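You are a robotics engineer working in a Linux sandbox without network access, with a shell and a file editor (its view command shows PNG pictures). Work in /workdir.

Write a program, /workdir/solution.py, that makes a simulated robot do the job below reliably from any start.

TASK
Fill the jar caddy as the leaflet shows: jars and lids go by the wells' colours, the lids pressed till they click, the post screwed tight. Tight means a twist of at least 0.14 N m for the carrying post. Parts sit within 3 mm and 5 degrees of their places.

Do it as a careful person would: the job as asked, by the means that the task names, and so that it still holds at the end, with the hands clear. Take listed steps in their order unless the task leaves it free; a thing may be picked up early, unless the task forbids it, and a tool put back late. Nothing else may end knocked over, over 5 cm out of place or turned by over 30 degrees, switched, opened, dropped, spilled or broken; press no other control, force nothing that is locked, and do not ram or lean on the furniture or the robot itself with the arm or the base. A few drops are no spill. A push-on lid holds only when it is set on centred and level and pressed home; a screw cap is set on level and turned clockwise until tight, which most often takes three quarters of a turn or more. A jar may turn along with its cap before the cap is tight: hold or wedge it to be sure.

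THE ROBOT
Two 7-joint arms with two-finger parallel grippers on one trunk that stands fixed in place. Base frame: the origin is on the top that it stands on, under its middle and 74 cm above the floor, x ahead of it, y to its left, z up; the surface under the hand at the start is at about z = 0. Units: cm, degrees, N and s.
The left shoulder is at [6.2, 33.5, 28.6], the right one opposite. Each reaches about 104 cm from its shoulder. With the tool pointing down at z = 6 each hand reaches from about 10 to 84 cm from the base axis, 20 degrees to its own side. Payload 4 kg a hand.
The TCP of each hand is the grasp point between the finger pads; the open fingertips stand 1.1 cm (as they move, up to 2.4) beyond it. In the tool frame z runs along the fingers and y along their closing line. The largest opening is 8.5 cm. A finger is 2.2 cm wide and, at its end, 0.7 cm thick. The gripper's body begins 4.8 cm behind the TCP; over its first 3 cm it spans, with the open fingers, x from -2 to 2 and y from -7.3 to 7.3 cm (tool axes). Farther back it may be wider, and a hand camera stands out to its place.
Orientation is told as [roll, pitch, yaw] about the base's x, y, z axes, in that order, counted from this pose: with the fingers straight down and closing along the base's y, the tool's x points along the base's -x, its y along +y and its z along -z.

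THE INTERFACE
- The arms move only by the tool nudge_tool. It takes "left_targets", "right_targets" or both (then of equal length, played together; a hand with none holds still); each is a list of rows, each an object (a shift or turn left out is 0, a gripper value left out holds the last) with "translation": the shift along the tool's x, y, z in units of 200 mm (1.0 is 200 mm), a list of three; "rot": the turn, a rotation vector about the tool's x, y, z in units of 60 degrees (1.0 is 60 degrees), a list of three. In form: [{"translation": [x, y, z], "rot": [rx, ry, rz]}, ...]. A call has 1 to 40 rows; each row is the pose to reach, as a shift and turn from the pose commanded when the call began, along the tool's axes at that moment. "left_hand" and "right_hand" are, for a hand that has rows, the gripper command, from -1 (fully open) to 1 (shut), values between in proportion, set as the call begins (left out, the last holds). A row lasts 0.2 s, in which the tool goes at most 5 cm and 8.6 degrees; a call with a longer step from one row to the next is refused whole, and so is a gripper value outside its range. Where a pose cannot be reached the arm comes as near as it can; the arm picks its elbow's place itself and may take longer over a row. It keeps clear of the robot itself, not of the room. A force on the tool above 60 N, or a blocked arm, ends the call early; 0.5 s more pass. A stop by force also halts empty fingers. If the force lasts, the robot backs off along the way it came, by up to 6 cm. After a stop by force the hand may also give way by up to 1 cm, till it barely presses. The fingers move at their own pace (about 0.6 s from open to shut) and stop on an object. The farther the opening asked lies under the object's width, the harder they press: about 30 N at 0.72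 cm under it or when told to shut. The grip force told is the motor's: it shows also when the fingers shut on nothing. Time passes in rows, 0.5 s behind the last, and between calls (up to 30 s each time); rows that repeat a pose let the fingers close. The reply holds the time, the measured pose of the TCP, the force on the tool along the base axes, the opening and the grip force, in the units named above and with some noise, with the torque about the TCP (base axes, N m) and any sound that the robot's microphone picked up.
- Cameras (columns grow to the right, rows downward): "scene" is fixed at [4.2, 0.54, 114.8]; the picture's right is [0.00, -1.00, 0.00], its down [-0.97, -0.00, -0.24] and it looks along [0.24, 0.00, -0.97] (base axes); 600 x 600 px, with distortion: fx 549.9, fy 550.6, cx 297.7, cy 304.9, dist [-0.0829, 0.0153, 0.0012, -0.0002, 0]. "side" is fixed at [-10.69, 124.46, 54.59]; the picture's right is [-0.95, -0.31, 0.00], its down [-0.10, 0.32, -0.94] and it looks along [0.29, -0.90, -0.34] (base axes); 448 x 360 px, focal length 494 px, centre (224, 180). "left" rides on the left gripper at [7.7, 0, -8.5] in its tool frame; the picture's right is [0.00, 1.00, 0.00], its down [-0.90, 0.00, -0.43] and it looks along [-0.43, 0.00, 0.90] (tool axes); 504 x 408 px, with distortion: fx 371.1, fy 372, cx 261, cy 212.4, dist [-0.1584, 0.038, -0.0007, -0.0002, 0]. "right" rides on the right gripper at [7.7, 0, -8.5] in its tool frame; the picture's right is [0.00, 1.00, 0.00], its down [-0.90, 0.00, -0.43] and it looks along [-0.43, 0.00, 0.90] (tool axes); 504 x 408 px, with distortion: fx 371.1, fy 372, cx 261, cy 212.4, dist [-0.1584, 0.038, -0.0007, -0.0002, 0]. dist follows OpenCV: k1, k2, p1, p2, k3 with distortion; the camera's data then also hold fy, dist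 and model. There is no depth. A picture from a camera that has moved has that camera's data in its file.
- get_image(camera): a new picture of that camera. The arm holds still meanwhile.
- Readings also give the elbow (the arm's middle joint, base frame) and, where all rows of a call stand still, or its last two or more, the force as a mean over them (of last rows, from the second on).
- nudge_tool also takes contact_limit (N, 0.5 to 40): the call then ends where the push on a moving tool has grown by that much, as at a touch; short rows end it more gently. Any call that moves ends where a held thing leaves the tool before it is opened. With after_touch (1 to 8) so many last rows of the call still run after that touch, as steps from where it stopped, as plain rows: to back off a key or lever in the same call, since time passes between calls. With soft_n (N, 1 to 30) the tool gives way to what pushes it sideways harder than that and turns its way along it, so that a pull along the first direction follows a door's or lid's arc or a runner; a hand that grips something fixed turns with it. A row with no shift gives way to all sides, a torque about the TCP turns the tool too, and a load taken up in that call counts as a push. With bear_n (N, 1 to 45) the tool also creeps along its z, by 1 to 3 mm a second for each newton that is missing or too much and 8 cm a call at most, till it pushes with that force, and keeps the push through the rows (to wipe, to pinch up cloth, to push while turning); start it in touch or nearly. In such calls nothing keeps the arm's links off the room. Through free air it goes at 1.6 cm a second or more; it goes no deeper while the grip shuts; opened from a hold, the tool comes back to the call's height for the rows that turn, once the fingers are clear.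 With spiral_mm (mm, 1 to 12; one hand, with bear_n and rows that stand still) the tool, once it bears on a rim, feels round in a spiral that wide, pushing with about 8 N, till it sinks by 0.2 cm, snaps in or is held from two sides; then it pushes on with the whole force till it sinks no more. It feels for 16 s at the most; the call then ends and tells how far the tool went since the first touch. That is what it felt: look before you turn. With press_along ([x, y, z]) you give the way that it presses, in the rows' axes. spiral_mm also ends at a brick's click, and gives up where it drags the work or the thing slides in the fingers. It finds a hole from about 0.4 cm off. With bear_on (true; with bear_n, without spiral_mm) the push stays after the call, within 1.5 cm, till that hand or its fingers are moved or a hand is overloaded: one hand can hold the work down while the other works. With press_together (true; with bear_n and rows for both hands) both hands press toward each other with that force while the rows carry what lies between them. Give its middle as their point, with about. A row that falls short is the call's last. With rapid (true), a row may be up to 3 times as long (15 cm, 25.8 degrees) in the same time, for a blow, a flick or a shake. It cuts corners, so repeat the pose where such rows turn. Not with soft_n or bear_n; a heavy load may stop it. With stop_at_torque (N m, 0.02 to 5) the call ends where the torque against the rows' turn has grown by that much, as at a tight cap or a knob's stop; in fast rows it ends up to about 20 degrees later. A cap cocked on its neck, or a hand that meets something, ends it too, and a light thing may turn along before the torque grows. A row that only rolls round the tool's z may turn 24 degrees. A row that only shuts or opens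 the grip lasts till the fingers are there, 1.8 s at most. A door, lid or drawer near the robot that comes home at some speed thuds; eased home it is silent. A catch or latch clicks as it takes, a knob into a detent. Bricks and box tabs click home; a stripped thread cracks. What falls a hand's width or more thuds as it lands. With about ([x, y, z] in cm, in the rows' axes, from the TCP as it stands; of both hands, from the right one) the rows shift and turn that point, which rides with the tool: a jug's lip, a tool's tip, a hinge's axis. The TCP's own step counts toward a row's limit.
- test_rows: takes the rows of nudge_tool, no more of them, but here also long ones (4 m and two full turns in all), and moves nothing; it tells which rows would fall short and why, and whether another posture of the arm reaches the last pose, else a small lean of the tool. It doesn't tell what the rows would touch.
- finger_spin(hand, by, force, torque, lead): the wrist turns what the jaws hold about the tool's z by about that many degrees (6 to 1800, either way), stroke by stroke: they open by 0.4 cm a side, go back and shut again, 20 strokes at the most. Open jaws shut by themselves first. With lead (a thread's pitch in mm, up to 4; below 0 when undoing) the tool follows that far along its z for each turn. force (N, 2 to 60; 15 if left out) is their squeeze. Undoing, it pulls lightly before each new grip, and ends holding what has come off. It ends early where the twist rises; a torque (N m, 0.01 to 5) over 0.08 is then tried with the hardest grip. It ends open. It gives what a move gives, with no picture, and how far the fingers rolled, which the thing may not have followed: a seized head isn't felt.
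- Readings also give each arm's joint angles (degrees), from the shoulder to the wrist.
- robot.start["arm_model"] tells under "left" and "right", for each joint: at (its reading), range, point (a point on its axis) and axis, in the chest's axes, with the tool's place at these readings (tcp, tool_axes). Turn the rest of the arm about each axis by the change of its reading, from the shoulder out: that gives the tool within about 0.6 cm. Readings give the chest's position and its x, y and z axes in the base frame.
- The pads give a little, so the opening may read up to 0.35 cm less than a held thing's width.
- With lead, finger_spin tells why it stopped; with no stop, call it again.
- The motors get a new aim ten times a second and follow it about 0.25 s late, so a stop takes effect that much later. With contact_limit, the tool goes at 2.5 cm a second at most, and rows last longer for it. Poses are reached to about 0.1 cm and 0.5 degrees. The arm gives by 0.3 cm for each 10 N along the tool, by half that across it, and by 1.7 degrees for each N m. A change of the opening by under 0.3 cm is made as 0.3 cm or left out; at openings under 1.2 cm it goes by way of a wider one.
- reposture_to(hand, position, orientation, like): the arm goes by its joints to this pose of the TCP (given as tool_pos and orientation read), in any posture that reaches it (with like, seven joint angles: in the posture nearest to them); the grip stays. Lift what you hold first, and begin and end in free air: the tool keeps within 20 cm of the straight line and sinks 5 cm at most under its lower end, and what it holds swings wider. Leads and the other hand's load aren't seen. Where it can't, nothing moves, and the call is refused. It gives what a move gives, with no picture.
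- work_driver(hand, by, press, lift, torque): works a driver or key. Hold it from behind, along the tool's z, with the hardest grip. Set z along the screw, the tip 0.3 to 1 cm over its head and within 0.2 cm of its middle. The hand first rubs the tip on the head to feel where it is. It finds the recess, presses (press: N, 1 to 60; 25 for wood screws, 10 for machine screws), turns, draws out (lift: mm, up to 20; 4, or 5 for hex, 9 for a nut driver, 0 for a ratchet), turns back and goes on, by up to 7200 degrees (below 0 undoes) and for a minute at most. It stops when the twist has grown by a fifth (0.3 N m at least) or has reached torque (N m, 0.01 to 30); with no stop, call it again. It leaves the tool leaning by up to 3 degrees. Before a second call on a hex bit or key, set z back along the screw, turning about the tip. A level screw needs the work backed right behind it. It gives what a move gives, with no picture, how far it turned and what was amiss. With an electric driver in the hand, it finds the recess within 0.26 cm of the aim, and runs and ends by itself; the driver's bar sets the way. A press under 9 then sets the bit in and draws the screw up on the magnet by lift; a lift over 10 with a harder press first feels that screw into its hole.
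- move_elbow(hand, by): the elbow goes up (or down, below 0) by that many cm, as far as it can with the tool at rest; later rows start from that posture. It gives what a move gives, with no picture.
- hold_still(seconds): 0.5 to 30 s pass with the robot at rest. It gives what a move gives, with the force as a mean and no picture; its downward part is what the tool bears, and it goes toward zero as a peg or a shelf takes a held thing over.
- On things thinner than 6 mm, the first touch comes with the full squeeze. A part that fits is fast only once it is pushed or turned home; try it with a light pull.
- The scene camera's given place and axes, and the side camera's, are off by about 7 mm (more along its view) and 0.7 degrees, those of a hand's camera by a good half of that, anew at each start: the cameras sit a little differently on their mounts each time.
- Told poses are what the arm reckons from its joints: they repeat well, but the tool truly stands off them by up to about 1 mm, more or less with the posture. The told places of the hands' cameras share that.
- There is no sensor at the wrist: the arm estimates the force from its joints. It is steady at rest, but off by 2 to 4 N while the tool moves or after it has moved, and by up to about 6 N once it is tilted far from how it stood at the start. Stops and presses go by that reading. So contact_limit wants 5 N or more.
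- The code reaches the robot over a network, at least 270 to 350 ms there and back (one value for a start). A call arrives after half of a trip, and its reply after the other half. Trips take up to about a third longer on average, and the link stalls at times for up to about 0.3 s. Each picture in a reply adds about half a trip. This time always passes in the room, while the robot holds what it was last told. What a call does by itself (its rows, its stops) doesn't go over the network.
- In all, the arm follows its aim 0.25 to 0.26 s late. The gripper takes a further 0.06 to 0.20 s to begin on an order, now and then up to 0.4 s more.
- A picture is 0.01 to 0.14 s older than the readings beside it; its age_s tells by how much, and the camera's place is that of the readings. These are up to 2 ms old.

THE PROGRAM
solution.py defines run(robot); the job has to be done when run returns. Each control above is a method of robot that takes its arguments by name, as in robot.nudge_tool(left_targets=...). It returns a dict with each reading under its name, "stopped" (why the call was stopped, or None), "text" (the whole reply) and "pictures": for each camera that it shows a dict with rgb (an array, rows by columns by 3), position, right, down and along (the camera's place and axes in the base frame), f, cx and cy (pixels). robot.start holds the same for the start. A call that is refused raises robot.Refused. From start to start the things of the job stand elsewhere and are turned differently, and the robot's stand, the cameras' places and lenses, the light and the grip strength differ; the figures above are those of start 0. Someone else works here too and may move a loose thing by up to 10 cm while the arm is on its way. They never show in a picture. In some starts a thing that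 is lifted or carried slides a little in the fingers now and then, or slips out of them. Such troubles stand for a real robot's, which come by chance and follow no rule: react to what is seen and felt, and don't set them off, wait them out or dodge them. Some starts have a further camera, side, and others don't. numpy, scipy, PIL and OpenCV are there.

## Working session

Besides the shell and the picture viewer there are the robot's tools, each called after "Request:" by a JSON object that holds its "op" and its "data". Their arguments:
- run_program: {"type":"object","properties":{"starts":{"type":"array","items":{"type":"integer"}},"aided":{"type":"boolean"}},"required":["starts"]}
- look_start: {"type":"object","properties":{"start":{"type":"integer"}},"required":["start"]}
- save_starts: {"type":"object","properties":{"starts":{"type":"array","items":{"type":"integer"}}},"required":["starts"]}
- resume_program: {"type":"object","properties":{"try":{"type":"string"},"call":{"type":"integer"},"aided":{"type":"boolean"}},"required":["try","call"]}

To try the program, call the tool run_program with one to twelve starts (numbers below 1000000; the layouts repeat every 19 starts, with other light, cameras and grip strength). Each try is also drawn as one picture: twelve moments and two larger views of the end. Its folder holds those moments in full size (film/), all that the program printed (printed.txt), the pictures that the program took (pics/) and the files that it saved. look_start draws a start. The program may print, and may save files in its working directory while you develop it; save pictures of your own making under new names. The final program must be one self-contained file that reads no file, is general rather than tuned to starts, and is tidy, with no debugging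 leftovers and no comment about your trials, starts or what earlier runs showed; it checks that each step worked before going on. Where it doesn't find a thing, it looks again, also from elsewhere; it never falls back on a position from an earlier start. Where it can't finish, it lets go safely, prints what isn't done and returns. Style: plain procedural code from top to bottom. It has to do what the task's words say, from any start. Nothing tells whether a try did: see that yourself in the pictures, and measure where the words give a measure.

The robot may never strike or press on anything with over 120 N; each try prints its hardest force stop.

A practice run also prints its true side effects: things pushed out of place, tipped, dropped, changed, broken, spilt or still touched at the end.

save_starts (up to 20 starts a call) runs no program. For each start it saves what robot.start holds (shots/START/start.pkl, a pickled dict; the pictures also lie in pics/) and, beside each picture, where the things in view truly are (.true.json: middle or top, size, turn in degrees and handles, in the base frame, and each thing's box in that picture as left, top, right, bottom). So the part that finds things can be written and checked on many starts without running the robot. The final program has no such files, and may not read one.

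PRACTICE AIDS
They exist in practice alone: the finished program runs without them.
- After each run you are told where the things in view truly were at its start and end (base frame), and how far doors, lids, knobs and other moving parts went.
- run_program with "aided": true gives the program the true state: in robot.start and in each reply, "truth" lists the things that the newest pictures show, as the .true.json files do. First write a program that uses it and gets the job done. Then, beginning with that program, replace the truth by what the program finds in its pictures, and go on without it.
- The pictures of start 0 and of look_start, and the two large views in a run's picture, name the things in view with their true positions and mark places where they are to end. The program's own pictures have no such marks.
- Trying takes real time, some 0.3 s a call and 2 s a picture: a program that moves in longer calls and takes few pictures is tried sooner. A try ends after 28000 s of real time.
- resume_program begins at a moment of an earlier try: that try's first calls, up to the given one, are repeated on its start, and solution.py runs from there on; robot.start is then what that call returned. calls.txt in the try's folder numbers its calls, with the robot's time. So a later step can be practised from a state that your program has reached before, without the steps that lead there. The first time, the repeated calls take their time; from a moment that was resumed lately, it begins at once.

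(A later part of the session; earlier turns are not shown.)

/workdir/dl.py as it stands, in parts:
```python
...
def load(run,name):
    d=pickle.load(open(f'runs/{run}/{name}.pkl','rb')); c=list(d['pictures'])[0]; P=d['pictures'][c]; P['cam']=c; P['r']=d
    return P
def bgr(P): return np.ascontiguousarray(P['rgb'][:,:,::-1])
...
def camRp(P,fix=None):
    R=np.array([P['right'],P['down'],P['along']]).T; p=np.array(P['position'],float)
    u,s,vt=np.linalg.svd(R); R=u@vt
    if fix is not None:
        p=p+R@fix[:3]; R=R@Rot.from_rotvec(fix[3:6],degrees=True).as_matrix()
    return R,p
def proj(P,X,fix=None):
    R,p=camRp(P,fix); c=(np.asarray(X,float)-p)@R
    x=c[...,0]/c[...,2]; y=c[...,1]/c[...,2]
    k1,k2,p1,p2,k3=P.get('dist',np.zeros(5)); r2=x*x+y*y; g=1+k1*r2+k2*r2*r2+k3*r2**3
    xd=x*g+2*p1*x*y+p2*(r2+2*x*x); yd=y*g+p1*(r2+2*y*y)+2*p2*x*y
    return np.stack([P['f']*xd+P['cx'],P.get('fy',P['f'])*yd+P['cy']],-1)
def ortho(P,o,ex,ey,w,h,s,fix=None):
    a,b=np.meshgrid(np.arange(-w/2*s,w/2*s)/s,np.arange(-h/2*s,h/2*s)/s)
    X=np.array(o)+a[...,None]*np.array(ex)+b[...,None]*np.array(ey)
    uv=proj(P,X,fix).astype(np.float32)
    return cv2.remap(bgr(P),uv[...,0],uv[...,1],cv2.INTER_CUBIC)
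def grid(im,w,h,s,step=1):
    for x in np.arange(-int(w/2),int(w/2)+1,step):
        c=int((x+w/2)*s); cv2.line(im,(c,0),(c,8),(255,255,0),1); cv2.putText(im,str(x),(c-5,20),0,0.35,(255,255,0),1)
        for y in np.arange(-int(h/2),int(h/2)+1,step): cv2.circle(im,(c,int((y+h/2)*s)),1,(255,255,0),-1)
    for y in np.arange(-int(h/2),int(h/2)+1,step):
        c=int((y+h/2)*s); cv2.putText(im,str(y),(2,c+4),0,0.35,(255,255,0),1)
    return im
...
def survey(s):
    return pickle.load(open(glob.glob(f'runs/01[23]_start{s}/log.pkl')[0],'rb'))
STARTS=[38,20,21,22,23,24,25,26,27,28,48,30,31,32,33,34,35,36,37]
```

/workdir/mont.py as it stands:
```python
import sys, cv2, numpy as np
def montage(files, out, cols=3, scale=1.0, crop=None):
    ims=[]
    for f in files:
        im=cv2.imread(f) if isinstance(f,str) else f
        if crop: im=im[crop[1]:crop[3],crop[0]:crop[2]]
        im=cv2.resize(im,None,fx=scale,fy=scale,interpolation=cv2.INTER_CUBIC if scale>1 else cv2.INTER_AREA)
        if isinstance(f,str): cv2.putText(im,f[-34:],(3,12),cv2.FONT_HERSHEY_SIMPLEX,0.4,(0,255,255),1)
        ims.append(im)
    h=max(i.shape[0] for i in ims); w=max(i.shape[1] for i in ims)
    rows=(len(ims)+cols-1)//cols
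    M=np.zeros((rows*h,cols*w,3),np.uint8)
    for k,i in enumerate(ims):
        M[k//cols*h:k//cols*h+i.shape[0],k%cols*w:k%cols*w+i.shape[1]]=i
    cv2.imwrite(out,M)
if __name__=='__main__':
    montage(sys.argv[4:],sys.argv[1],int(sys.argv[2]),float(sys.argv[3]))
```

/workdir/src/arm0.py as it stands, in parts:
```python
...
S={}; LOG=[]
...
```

View /workdir/v/a.png

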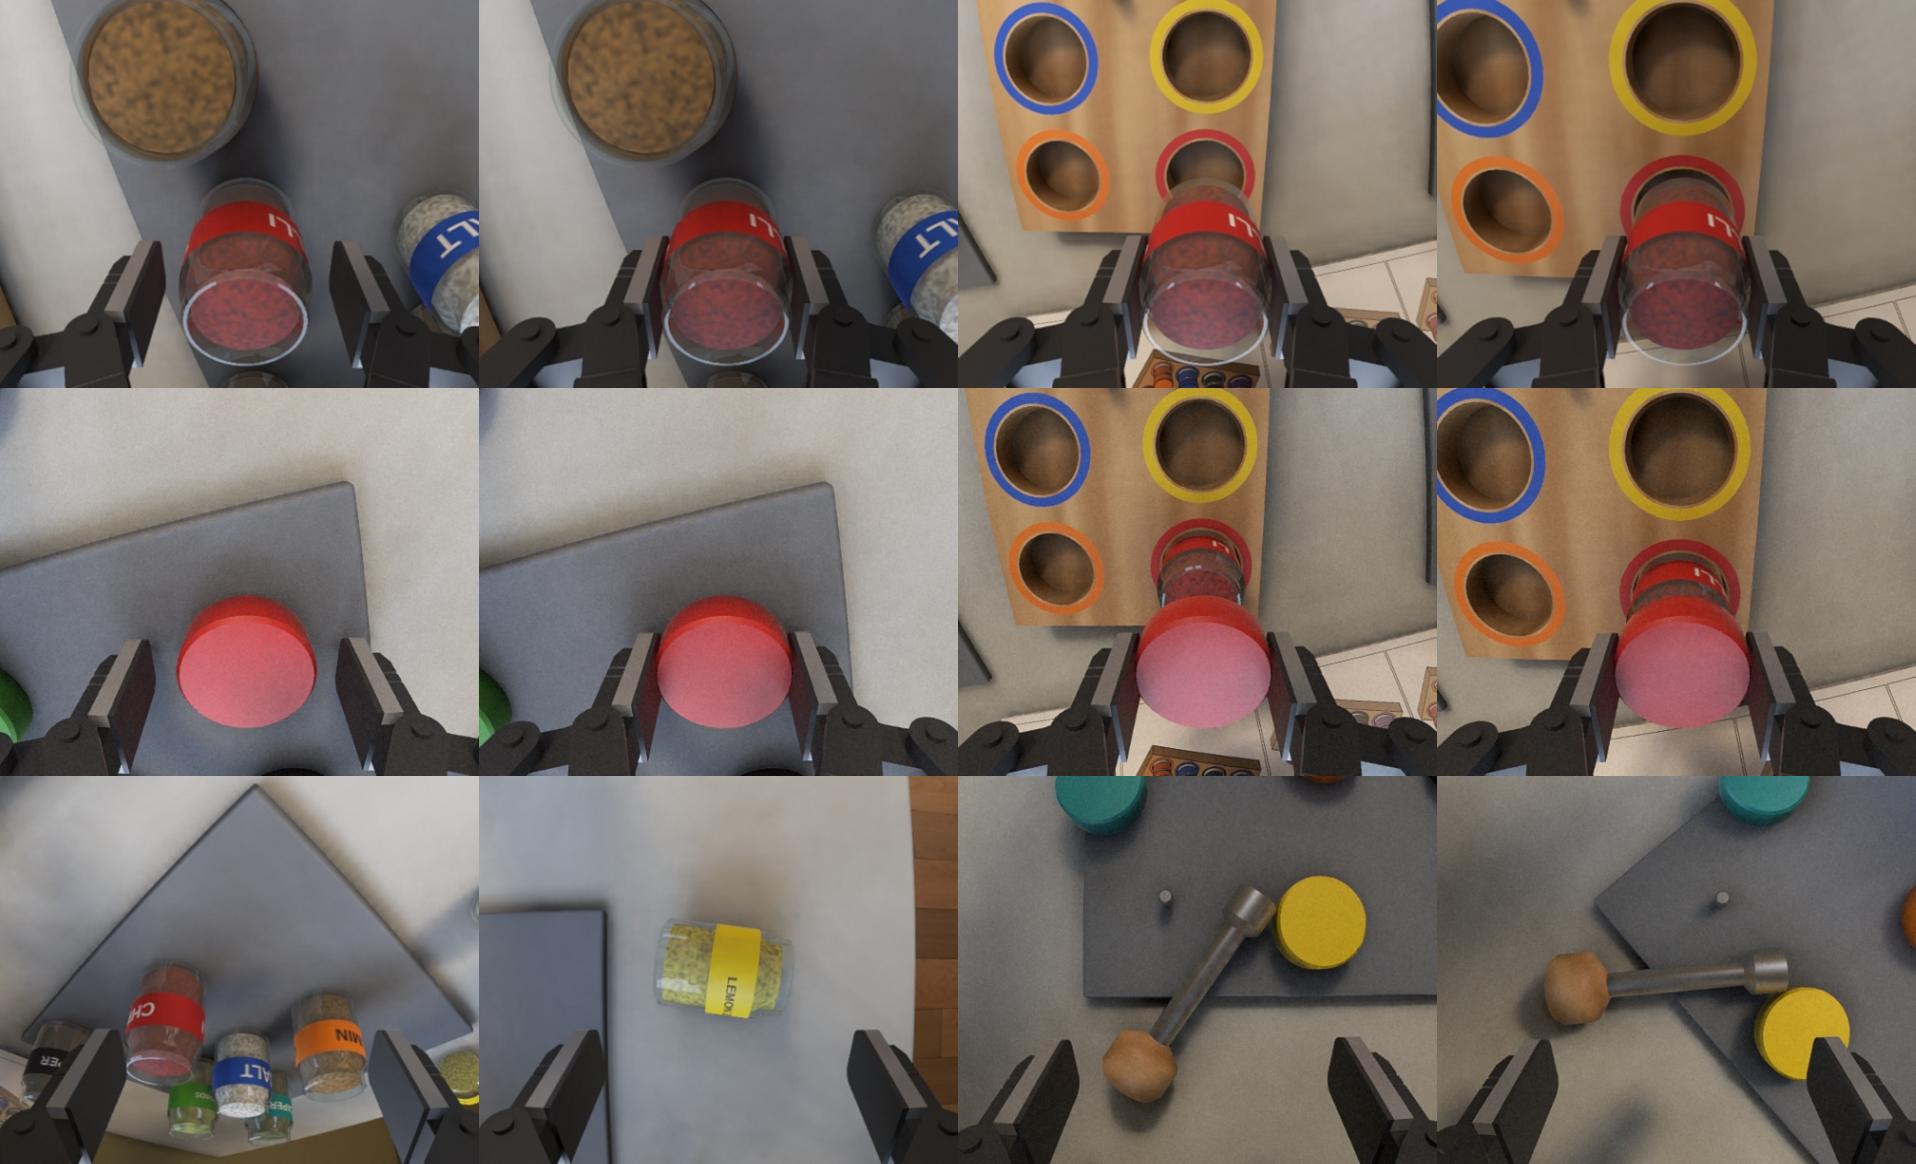

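```bash
cd /workdir && cat > cal1.py <<'E'
from dl import *
th=np.linspace(0,2*np.pi,36,endpoint=False)
def rings(q,r,z):
    x,y,yaw=q[:3]; c,s=np.cos(np.radians(yaw)),np.sin(np.radians(yaw))
    return np.array([np.stack([x+c*a-s*b+r*np.cos(th),y+s*a+c*b+r*np.sin(th),z+0*th],-1) for b in (4.1,-4.1) for a in (9.6,3.2,-3.2,-9.6)])
def fx(q,P): return q[5:11] if P['cam']=='left' else q[11:17]
OUT={}
for st in STARTS:
    L=survey(st); T={t['name']:t for P in L for t in P['truth']}
    c=T['jar caddy']; V=[P for P in L if P['tag']=='c' ]+[L[i] for i in (3,7,15,19)]
    q=np.zeros(17); q[:5]=[*c['centre'][:2],c['yaw'],3.1,2.8]
    for P in V: P['lab']=cv2.GaussianBlur(cv2.cvtColor(P['rgb'].astype(np.float32)/255,cv2.COLOR_RGB2Lab),(0,0),0.7)
    for rng in [10,8,6,4,3,2,2]:
        obs=[]
        for P in V:
            X=rings(q,q[4],q[3]); uv=proj(P,X,fx(q,P)); t=np.roll(uv,-1,1)-np.roll(uv,1,1); n=np.stack([t[...,1],-t[...,0]],-1); n/=np.linalg.norm(n,axis=-1,keepdims=True)
            n*=np.sign(((uv-uv.mean(1,keepdims=True))*n).sum(-1))[...,None]
            ds=np.arange(-rng-1,rng+1.01,0.25); S=uv[:,:,None]+n[:,:,None]*ds[:,None]
            C=np.stack([map_coordinates(P['lab'][...,k],[S[...,1],S[...,0]],order=1) for k in range(3)],-1)
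            d=np.linalg.norm(C-C[:,:,-1:],axis=-1)
            g=d[...,:-4]-d[...,4:]; k=g.argmax(-1); gm=g.max(-1)
            w=np.maximum(g-0.5*gm[...,None],0)*(abs(np.arange(g.shape[-1])-k[...,None])<8); off=(w*ds[2:-2]).sum(-1)/(w.sum(-1)+1e-9)
            ok=(gm>3)&(uv[...,0]>10)&(uv[...,0]<494)&(uv[...,1]>10)&(uv[...,1]<398)&~((uv[...,1]>255)&(abs(uv[...,0]-261)>110))
            obs.append((ok,(uv+n*off[...,None])[ok],n[ok]))
        def res(q):
            X=rings(q,q[4],q[3]); return np.concatenate([((proj(P,X[ok],fx(q,P))-m)*n).sum(-1) for P,(ok,m,n) in zip(V,obs)]+[(q[4:5]-2.8)*(100 if rng>3 else 0)])
        s=least_squares(res,q,loss='cauchy',f_scale=max(0.5,rng/4)); q=s.x
    print(st,(q[:3]-[*c['centre'][:2],c['yaw']]).round(2),q[3:5].round(2),q[5:].round(2),np.median(abs(s.fun)).round(2)); OUT[st]=q
pickle.dump(OUT,open('cal1.pkl','wb'))
E
time python cal1.py
```

```text
38 [-0.08 -0.02  0.5 ] [3.06 2.79] [ 0.29  0.33  0.71 -0.05 -0.16  0.39  0.24  0.32  0.24 -0.01 -0.17 -0.4 ] 0.29
20 [ 0.11 -0.06 -0.5 ] [3.19 2.79] [-0.09  0.14  0.55  0.01 -0.26  0.1  -0.23 -0.25 -0.7  -0.23 -0.17  0.24] 0.3
21 [ 0.12 -0.24 -0.18] [3.06 2.79] [-0.52 -0.18 -0.61  0.01 -0.03 -0.06  0.11  0.16  0.24 -0.44 -0.26 -0.12] 0.33
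22 [ 0.08 -0.09 -0.14] [3.14 2.79] [-0.13 -0.13  0.48  0.03 -0.2   0.01  0.38  0.13 -0.95 -0.39 -0.15 -0.  ] 0.2
23 [-0.02 -0.02 -0.24] [3.1  2.79] [-0.08 -0.09 -0.18  0.07  0.09 -0.24 -0.53 -0.05  0.32  0.06 -0.07  0.21] 0.34
24 [-0.07  0.06  0.27] [3.11 2.79] [ 0.41  0.3  -0.32  0.21  0.13 -0.08 -0.22 -0.62 -0.22 -0.27  0.   -0.38] 0.2
25 [-0.   -0.02 -0.34] [3.07 2.79] [ 0.47  0.04 -0.46 -0.32 -0.07  0.3  -0.13  0.28  0.42 -0.24  0.1  -0.22] 0.22
26 [-0.01  0.11  0.02] [3.12 2.79] [-0.24 -0.22 -0.34 -0.11 -0.24  0.13 -0.39  0.83  0.36 -0.1   0.3  -0.34] 0.24
27 [-0.02 -0.08 -0.25] [3.18 2.79] [ 0.37 -0.23 -0.27 -0.13  0.01 -0.07 -0.22  0.11  0.24 -0.14  0.08 -0.22] 0.27
28 [-0.04  0.07  0.28] [3.07 2.79] [-0.34 -0.04 -0.3  -0.02  0.27 -0.35  0.19 -0.16 -0.34  0.14  0.09  0.06] 0.19
48 [0.03 0.03 0.52] [3.01 2.78] [-0.76  0.28  0.59  0.15 -0.3  -0.42 -0.09  0.04 -0.33  0.27 -0.23 -0.05] 0.28
30 [-0.06 -0.07  0.2 ] [3.12 2.79] [-0.21  0.07  0.25 -0.25 -0.22 -0.19 -0.04  0.2  -0.29  0.06  0.49 -0.24] 0.32
31 [-0.02  0.03 -0.41] [3.1  2.79] [-0.05  0.36 -0.41 -0.19 -0.01  0.15  0.04  0.17  0.75  0.27 -0.19 -0.35] 0.28
32 [-0.   -0.01 -0.22] [3.12 2.79] [-0.13 -0.1   0.18 -0.27 -0.04  0.07  0.13  0.19  0.03  0.08  0.01  0.22] 0.18
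33 [-0.06  0.07  0.05] [3.1  2.79] [ 0.19  0.25  0.31 -0.17  0.19 -0.   -0.58  0.22 -0.57 -0.05  0.82  0.15] 0.3
34 [-0.09  0.02 -0.33] [3.04 2.79] [ 0.43 -0.01 -0.59  0.14  0.56 -0.34  0.2  -0.16 -0.23  0.05 -0.11 -0.24] 0.31
35 [-0.01  0.08  0.46] [3.13 2.79] [ 0.56  0.3  -0.46 -0.35  0.01  0.39 -0.08  0.03 -1.16  0.27  0.32  0.32] 0.24
36 [0.04 0.06 0.23] [3.03 2.79] [-0.22  0.21  0.43  0.27  0.76  0.02 -0.28  0.01 -0.09  0.47  0.54 -0.3 ] 0.25
37 [-0.03 -0.07 -0.31] [3.04 2.79] [ 0.16 -0.02  0.55  0.26  0.06  0.07  0.64 -0.03 -0.96 -0.1   0.03  0.01] 0.27
real	0m18.861s
user	0m37.288s
sys	0m0.067s
```

```bash
cd /workdir && cat >> dl.py <<'E'
def calsurvey(s):
    q=pickle.load(open('cal1.pkl','rb'))[s]; L=survey(s)
    for P in L:
        if P['cam']!='scene':
            R,p=camRp(P,q[5:11] if P['cam']=='left' else q[11:17]); P['position']=p; P['right'],P['down'],P['along']=R.T
    return L,q
E
cat > leaf.py <<'E'
from dl import *
from mont import *
from scipy.optimize import minimize
ims=[]
for st in [48,30,37,36]:
    L,q=calsurvey(st)
    def frame(v):
        x0,yaw,t=v; a=np.radians(yaw); t=np.radians(t)
        return np.array([x0,q[1],0]),np.array([np.sin(a),-np.cos(a),0]),np.array([np.cos(a)*np.cos(t),np.sin(a)*np.cos(t),np.sin(t)])
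    def im(v,P,s=4,w=24,h=10,up=7):
        o,ex,ey=frame(v); return ortho(P,o+ey*up,ex,-ey,w,h,s)
    def cost(v,bl):
        A=[cv2.GaussianBlur(im(v,L[i]).astype(np.float32).mean(-1),(0,0),bl) for i in (7,19)]
        A=[a-cv2.GaussianBlur(a,(0,0),10) for a in A]
        return -np.corrcoef(A[0].ravel(),A[1].ravel())[0,1]
    best=min(((cost((x,a,50),2),x,a) for x in np.arange(44,62,.7) for a in range(-12,13,4)))
    v=minimize(cost,[best[1],best[2],50],args=(2,),method='Nelder-Mead',options=dict(initial_simplex=np.array([best[1],best[2],50])+np.r_[np.zeros((1,3)),np.diag([1,3,5])])).x
    r=minimize(cost,v,args=(.7,),method='Nelder-Mead'); v=r.x; print(st,v,r.fun,q[:3])
    A=[im(v,L[i],14,56,36,15) for i in (7,19)]
    ims.append(grid(np.where(A[0].sum(-1,keepdims=True)*(np.arange(784)<392)[None,:,None]>0,A[0],A[1]).copy(),56,36,14,2))
montage(ims,'v/a.png',2,1)
E
python leaf.py
```

```text
48 [49.515 12.648 43.391] -0.478848278130817 [35.834  8.93  16.516]
30 [51.708 -4.159 47.78 ] -0.6404109897863445 [38.842  7.529 69.195]
37 [ 54.671 -26.386  55.598] -0.6193604969061156 [34.365 10.733 -8.309]
36 [ 53.385 -19.928  39.228] -0.5687183433889033 [ 38.938   7.955 -86.77 ]
```

View /workdir/v/a.png

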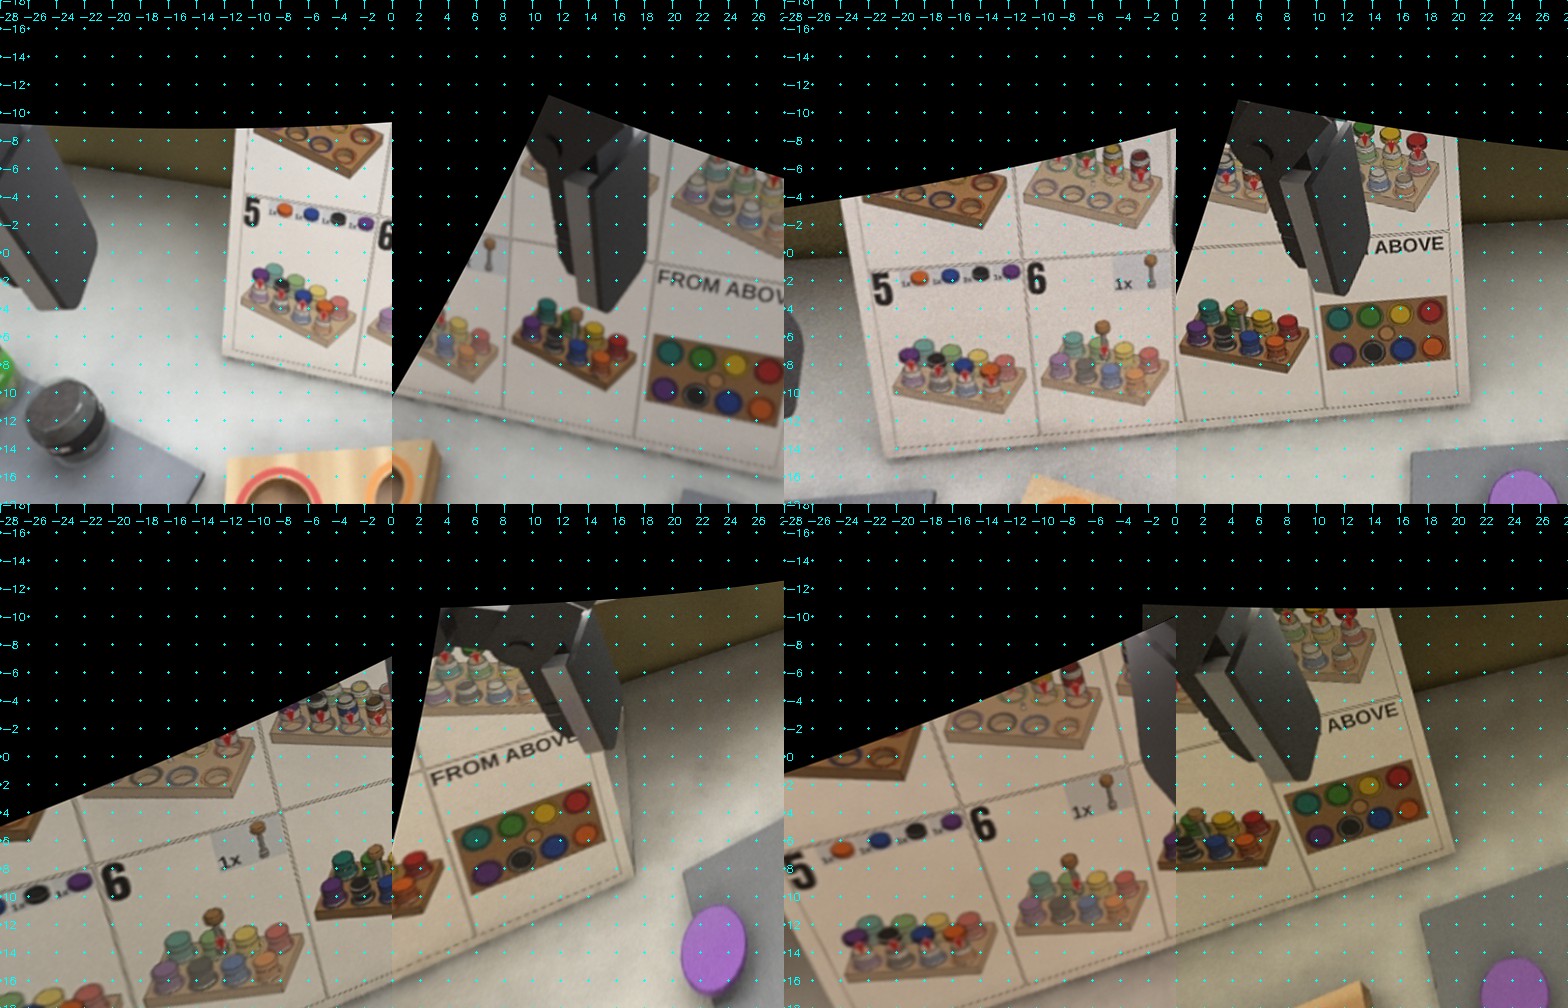

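```bash
cd /workdir && cat > leaf2.py <<'E'
from dl import *
from mont import *
def ray(P,uv):
    K=np.array([[P['f'],0,P['cx']],[0,P['fy'],P['cy']],[0,0,1]])
    n=cv2.undistortPointsIter(np.array(uv,np.float64).reshape(-1,1,2),K,np.array(P['dist']),None,None,(3,30,1e-6))[:,0]
    R,p=camRp(P); d=np.c_[n,np.ones(len(n))]@R.T; return p,d/np.linalg.norm(d,axis=1,keepdims=True)
sift=cv2.SIFT_create(contrastThreshold=0.02); ims=[]
for st in [30,48,37,36,22,32]:
    L,q=calsurvey(st); F=[sift.detectAndCompute(cv2.resize(cv2.cvtColor(P['rgb'],cv2.COLOR_RGB2GRAY),None,fx=2,fy=2),None) for P in L[:24]]
    pts=[]
    for i in range(24):
        for j in range(i):
            m=[a for a,b in cv2.BFMatcher().knnMatch(F[i][1],F[j][1],2) if a.distance<0.8*b.distance]
            if not m: continue
            p1,d1=ray(L[i],[np.array(F[i][0][a.queryIdx].pt)/2-.25 for a in m]); p2,d2=ray(L[j],[np.array(F[j][0][a.trainIdx].pt)/2-.25 for a in m])
            n=np.cross(d1,d2); s=np.linalg.norm(n,axis=1)+1e-9; t=(np.cross(p2-p1,d2)*n).sum(1)/s**2; X=p1+t[:,None]*d1
            ok=(abs(n@(p2-p1))/s<0.15)&(s>0.25)&(X[:,0]>46)&(X[:,2]>1.5)&(X[:,2]<25)&(X[:,0]<80)&(abs(X[:,1]-q[1])<24); pts+=list(X[ok])
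    X=np.array(pts); rng=np.random.default_rng(0); best=(0,)
    for k in range(3000):
        a,b,c=X[rng.choice(len(X),3,replace=False)]; n=np.cross(b-a,c-a); n/=np.linalg.norm(n)+1e-9; ok=abs((X-a)@n)<0.15
        if ok.sum()>best[0] and abs(n[0])>.4: best=(ok.sum(),ok)
    Y=X[best[1]]; c=np.linalg.lstsq(np.c_[np.ones(len(Y)),Y[:,1]-q[1],Y[:,2]],Y[:,0],rcond=None)[0]
    a=-np.arctan(c[1]); t=np.arctan(1/(c[2]*np.cos(a))); print(st,len(X),best[0],c[0],np.degrees([a,t]))
    o,ex,ey=np.array([c[0],q[1],0]),np.array([np.sin(a),-np.cos(a),0]),np.array([np.cos(a)*np.cos(t),np.sin(a)*np.cos(t),np.sin(t)])
    A=[ortho(L[i],o+ey*16,ex,-ey,56,36,11) for i in (7,19,24)]
    if st in (30,37): ims+=[grid(a,56,36,11,2) for a in A]
montage(ims,'v/a.png',3,1)
E
python leaf2.py
```

```text
30 348 272 53.44548121167466 [ 1.279 60.184]
48 153 121 54.459363376840116 [-0.402 61.37 ]
37 279 237 53.21793810837458 [-3.902 59.93 ]
36 190 117 54.554088168833914 [ 0.515 59.897]
22 319 277 54.07882213940198 [ 2.196 60.53 ]
32 309 250 53.251886882073855 [ 1.812 60.777]
```

View /workdir/v/a.png

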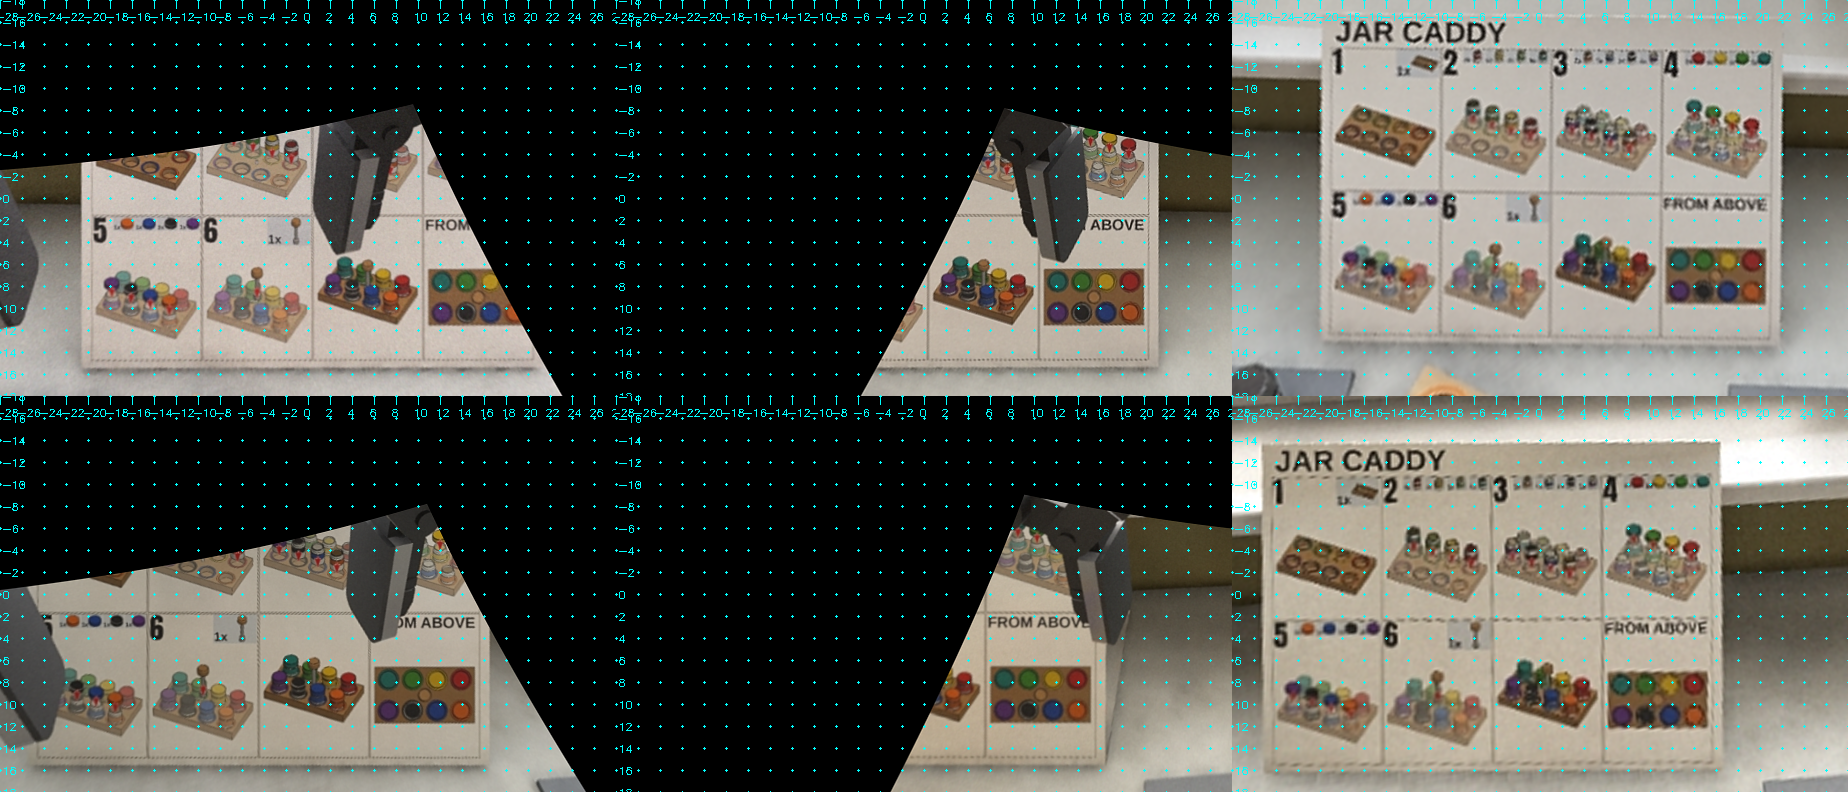

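```bash
cd /workdir && cat > m1.py <<'E'
from dl import *
from mont import *
ims=[]
for st in [23,31]:
    L,q=calsurvey(st)
    for i in (14,24):
        for z in (16,22):
            ims.append(grid(ortho(L[i],[66,-50,z],[0,-1,0],[-1,0,0],30,30,10),30,30,10,2))
L,q=calsurvey(32)
for i,c in ((5,[37,22,.8]),(17,[37,-36,.8])): ims.append(cv2.resize(grid(ortho(L[i],c,[0,-1,0],[-1,0,0],36,36,16),36,36,16,1),(600,600)))
ims.append(cv2.resize(np.hstack([bgr(L[4]),bgr(L[16])]),None,fx=.7,fy=.7))
montage(ims[:8],'v/a.png',8,.8); montage(ims[8:],'v/b.png',3,1)
a=cv2.imread('v/a.png'); b=cv2.imread('v/b.png'); b=cv2.resize(b,(a.shape[1],int(b.shape[0]*a.shape[1]/b.shape[1]))); cv2.imwrite('v/a.png',np.vstack([a,b]))
E
python m1.py
```

```text
(no output)
```

View /workdir/v/a.png

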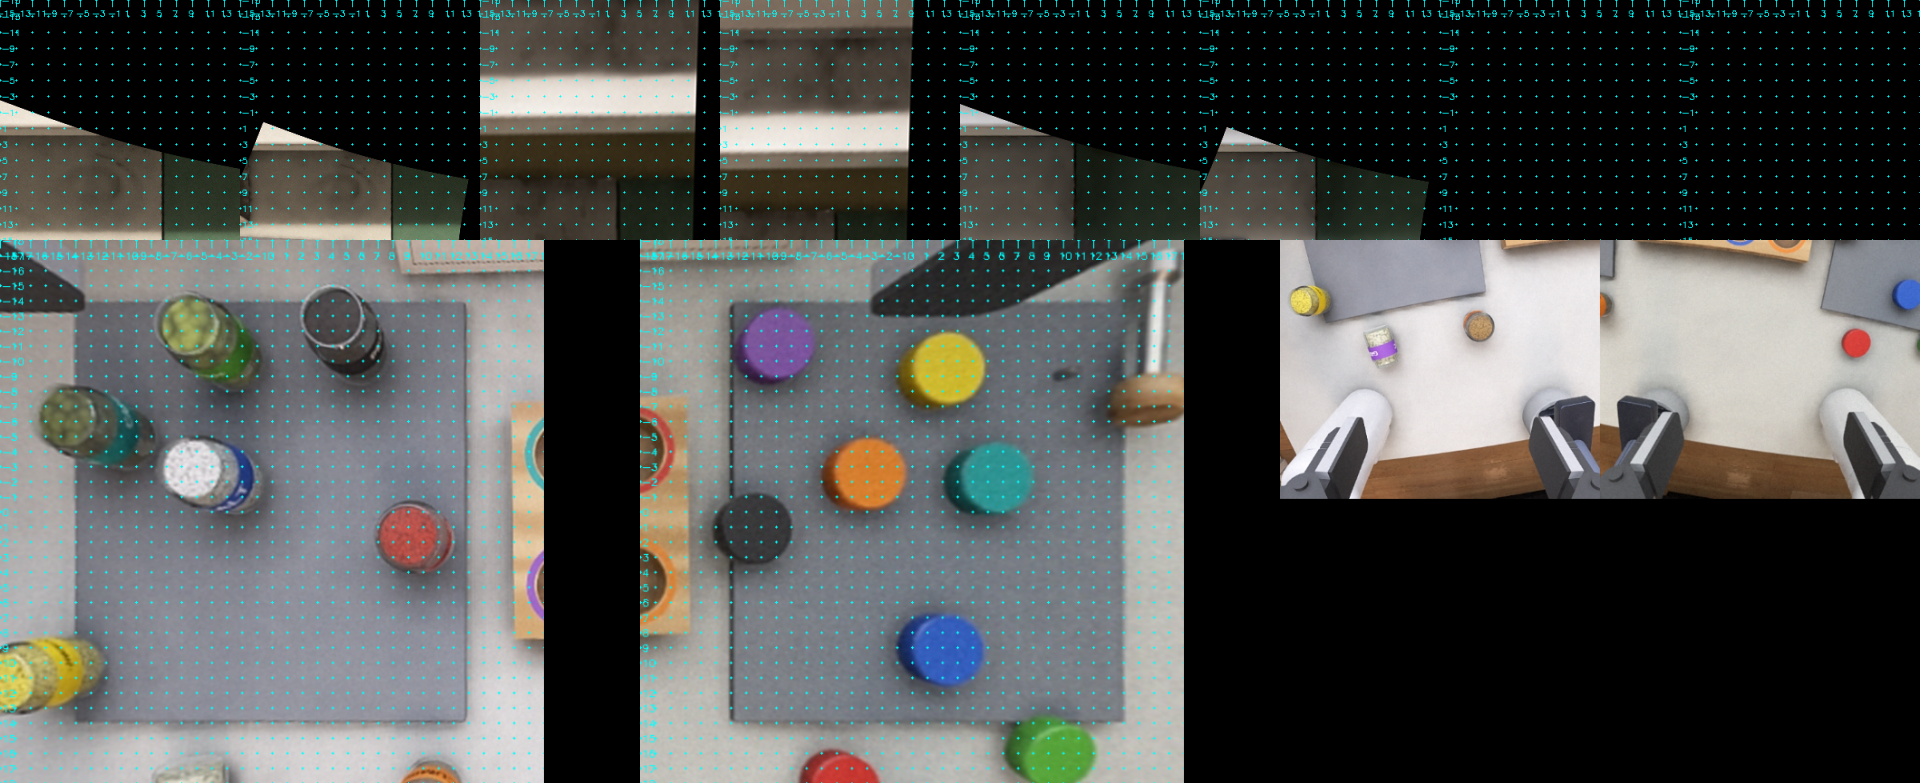

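```bash
cd /workdir && cat > col1.py <<'E'
from dl import *
COL=['red','yellow','green','teal','orange','blue','black','purple']
JAR=['chilli','lemon zest','pistachio','caper','cumin','salt','pepper','garlic']
th=np.linspace(0,2*np.pi,24,endpoint=False); C=np.c_[np.cos(th),np.sin(th),0*th]
D={}
for st in STARTS:
    L,q=calsurvey(st); T={t['name']:t for P in L for t in P['truth']}
    for h in ('left','right'):
        V=[P for P in L if P['cam']==h]
        px=np.concatenate([P['rgb'][:250:4,::4].reshape(-1,3) for P in V if P['tag']=='s']).astype(float)
        px=px[(px.max(1)<245)&(px.min(1)>50)]; ch=np.log(px/px.mean(1,keepdims=True)); w=np.median(ch,0)
        for _ in range(3): w=np.median(ch[np.linalg.norm(ch-w,axis=1)<0.1],0)
        w=np.exp(w); lum=np.percentile(px.mean(1),75)
        for P in V:
            im=cv2.GaussianBlur(P['rgb'].astype(np.float32),(0,0),0.8)/w
            def add(k,X):
                uv=proj(P,X); d=X-P['position']; ok=(d@P['along']/np.linalg.norm(d,axis=1)>0.7)&(uv[:,0]>5)&(uv[:,0]<499)&(uv[:,1]>5)&(uv[:,1]<400)&~((uv[:,1]>255)&(abs(uv[:,0]-261)>110))
                if ok.sum()>4: D.setdefault(k,[]).append(np.r_[np.median(im[uv[ok,1].round().astype(int),uv[ok,0].round().astype(int)],0),lum,st])
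            c,s=np.cos(np.radians(q[2])),np.sin(np.radians(q[2]))
            for k,(a,b) in enumerate([(a,b) for b in (4.1,-4.1) for a in (9.6,3.2,-3.2,-9.6)]):
                o=np.array([q[0]+c*a-s*b,q[1]+s*a+c*b,3.1]); add('ring '+COL[k],o+2.56*C)
                if k in (0,6): add('wood x',o+3.15*C)
                if COL[k]+' lid' in T: add('lid '+COL[k],T[COL[k]+' lid']['centre']+np.array([0,0,.8])+1.3*C)
                t=T.get(JAR[k]+' jar')
                if t and t['tilt']<3:
                    o=np.array(t['centre']); add('top '+COL[k],o+[0,0,2.5]+C)
                    e=P['position']-o; e/=np.linalg.norm(e); f=C@e>0.25
                    if f.sum()>4: add('label '+COL[k],o+[0,0,.4]+2.12*C[f]); add('side '+COL[k],o+[0,0,-1.5]+2.*C[f])
pickle.dump(D,open('col1.pkl','wb'))
for k in sorted(D,key=lambda k:k.split()[::-1]):
    A=np.array(D[k]); r,g,b=A[:,:3].T; a=(r-(g+b)/2)/(A[:,:3].max(1)+20); bb=.866*(g-b)/(A[:,:3].max(1)+20); hue=np.degrees(np.arctan2(bb,a)); hue=(hue+40)%360-40
    pc=lambda v:np.percentile(v,[5,50,95])
    print('%-13s'%k,len(A),'hue',pc(hue).round(),'sat',pc(np.hypot(a,bb)).round(2),'val',pc(A[:,:3].max(1)/A[:,3]).round(2))
E
python col1.py
```

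```text
label black   84 hue [-16.  20. 286.] sat [0.01 0.06 0.15] val [0.15 0.3  0.59]
lid black     132 hue [-31. 241. 303.] sat [0.02 0.03 0.09] val [0.26 0.33 0.44]
ring black    233 hue [-20.  24. 300.] sat [0.02 0.05 0.22] val [0.31 0.41 0.57]
side black    94 hue [ -6.  32. 233.] sat [0.01 0.03 0.13] val [0.26 0.36 0.5 ]
top black     77 hue [-23.  11.  23.] sat [0.03 0.06 0.1 ] val [0.31 0.41 0.48]
label blue    85 hue [218. 226. 231.] sat [0.28 0.46 0.59] val [0.56 0.78 1.22]
lid blue      87 hue [221. 224. 227.] sat [0.51 0.56 0.59] val [0.99 1.14 1.42]
ring blue     233 hue [224. 227. 231.] sat [0.39 0.5  0.55] val [0.85 1.05 1.35]
side blue     92 hue [ 23. 211. 242.] sat [0.01 0.05 0.2 ] val [0.49 0.65 1.02]
top blue      86 hue [204. 221. 242.] sat [0.02 0.04 0.08] val [1.14 1.28 1.51]
label green   77 hue [ 97. 104. 113.] sat [0.28 0.37 0.48] val [0.45 0.57 0.9 ]
lid green     103 hue [102. 106. 109.] sat [0.43 0.48 0.51] val [0.83 0.99 1.42]
ring green    236 hue [ 92. 104. 109.] sat [0.38 0.44 0.48] val [0.78 0.96 1.22]
side green    83 hue [ 60.  78. 119.] sat [0.08 0.15 0.23] val [0.37 0.46 0.65]
top green     88 hue [67. 69. 79.] sat [0.29 0.34 0.37] val [0.7  0.82 0.99]
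label orange  71 hue [23. 26. 33.] sat [0.5  0.59 0.65] val [0.76 0.99 1.3 ]
ring orange   233 hue [20. 28. 37.] sat [0.43 0.55 0.61] val [1.03 1.17 1.37]
side orange   83 hue [21. 32. 71.] sat [0.03 0.14 0.29] val [0.48 0.65 0.93]
top orange    54 hue [33. 35. 40.] sat [0.24 0.34 0.37] val [0.76 0.92 1.06]
label purple  90 hue [260. 269. 280.] sat [0.25 0.35 0.44] val [0.57 0.98 1.28]
lid purple    107 hue [266. 272. 281.] sat [0.32 0.41 0.45] val [0.53 0.89 1.1 ]
ring purple   221 hue [268. 274. 285.] sat [0.3  0.38 0.42] val [0.77 0.99 1.34]
side purple   91 hue [ 32.  65. 272.] sat [0.02 0.07 0.13] val [0.54 0.81 1.13]
top purple    75 hue [ 49.  59. 186.] sat [0.03 0.06 0.1 ] val [1.06 1.24 1.46]
label red     113 hue [-1.  2.  3.] sat [0.39 0.56 0.67] val [0.67 0.87 1.1 ]
lid red       108 hue [1. 2. 3.] sat [0.56 0.64 0.68] val [1.   1.15 1.43]
ring red      223 hue [0. 3. 7.] sat [0.46 0.59 0.65] val [0.83 1.06 1.3 ]
side red      128 hue [-13.   3.  11.] sat [0.12 0.2  0.32] val [0.4  0.54 0.78]
top red       87 hue [1. 4. 6.] sat [0.46 0.52 0.55] val [0.79 0.95 1.08]
label teal    77 hue [170. 180. 186.] sat [0.26 0.39 0.6 ] val [0.47 0.64 1.12]
lid teal      107 hue [178. 180. 183.] sat [0.51 0.59 0.66] val [0.74 0.88 1.17]
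ring teal     225 hue [171. 179. 182.] sat [0.32 0.49 0.56] val [0.71 0.89 1.17]
side teal     79 hue [ 59. 117. 188.] sat [0.03 0.08 0.24] val [0.34 0.47 0.73]
top teal      86 hue [64. 69. 82.] sat [0.21 0.26 0.3 ] val [0.54 0.63 0.82]
wood x        474 hue [30. 34. 44.] sat [0.23 0.32 0.36] val [0.86 1.08 1.33]
label yellow  64 hue [49. 53. 58.] sat [0.57 0.68 0.75] val [0.74 1.02 1.3 ]
lid yellow    94 hue [49. 52. 55.] sat [0.49 0.68 0.78] val [0.92 1.15 1.31]
ring yellow   233 hue [50. 54. 62.] sat [0.46 0.6  0.69] val [1.06 1.21 1.4 ]
side yellow   68 hue [48. 54. 60.] sat [0.21 0.29 0.46] val [0.56 0.81 1.09]
top yellow    67 hue [54. 56. 63.] sat [0.35 0.49 0.52] val [1.06 1.21 1.36]
```

```bash
cd /workdir && cat > m2.py <<'E'
from dl import *
from mont import *
ims=[]
for st in STARTS:
    L,q=calsurvey(st)
    for i in (14,18):
        ims.append(ortho(L[i],[q[0]*.3+37,q[1]-43,1.5],[0,-1,0],[-1,0,0],27,27,8))
montage(ims,'v/a.png',8,1)
E
python m2.py
```

```text
(no output)
```

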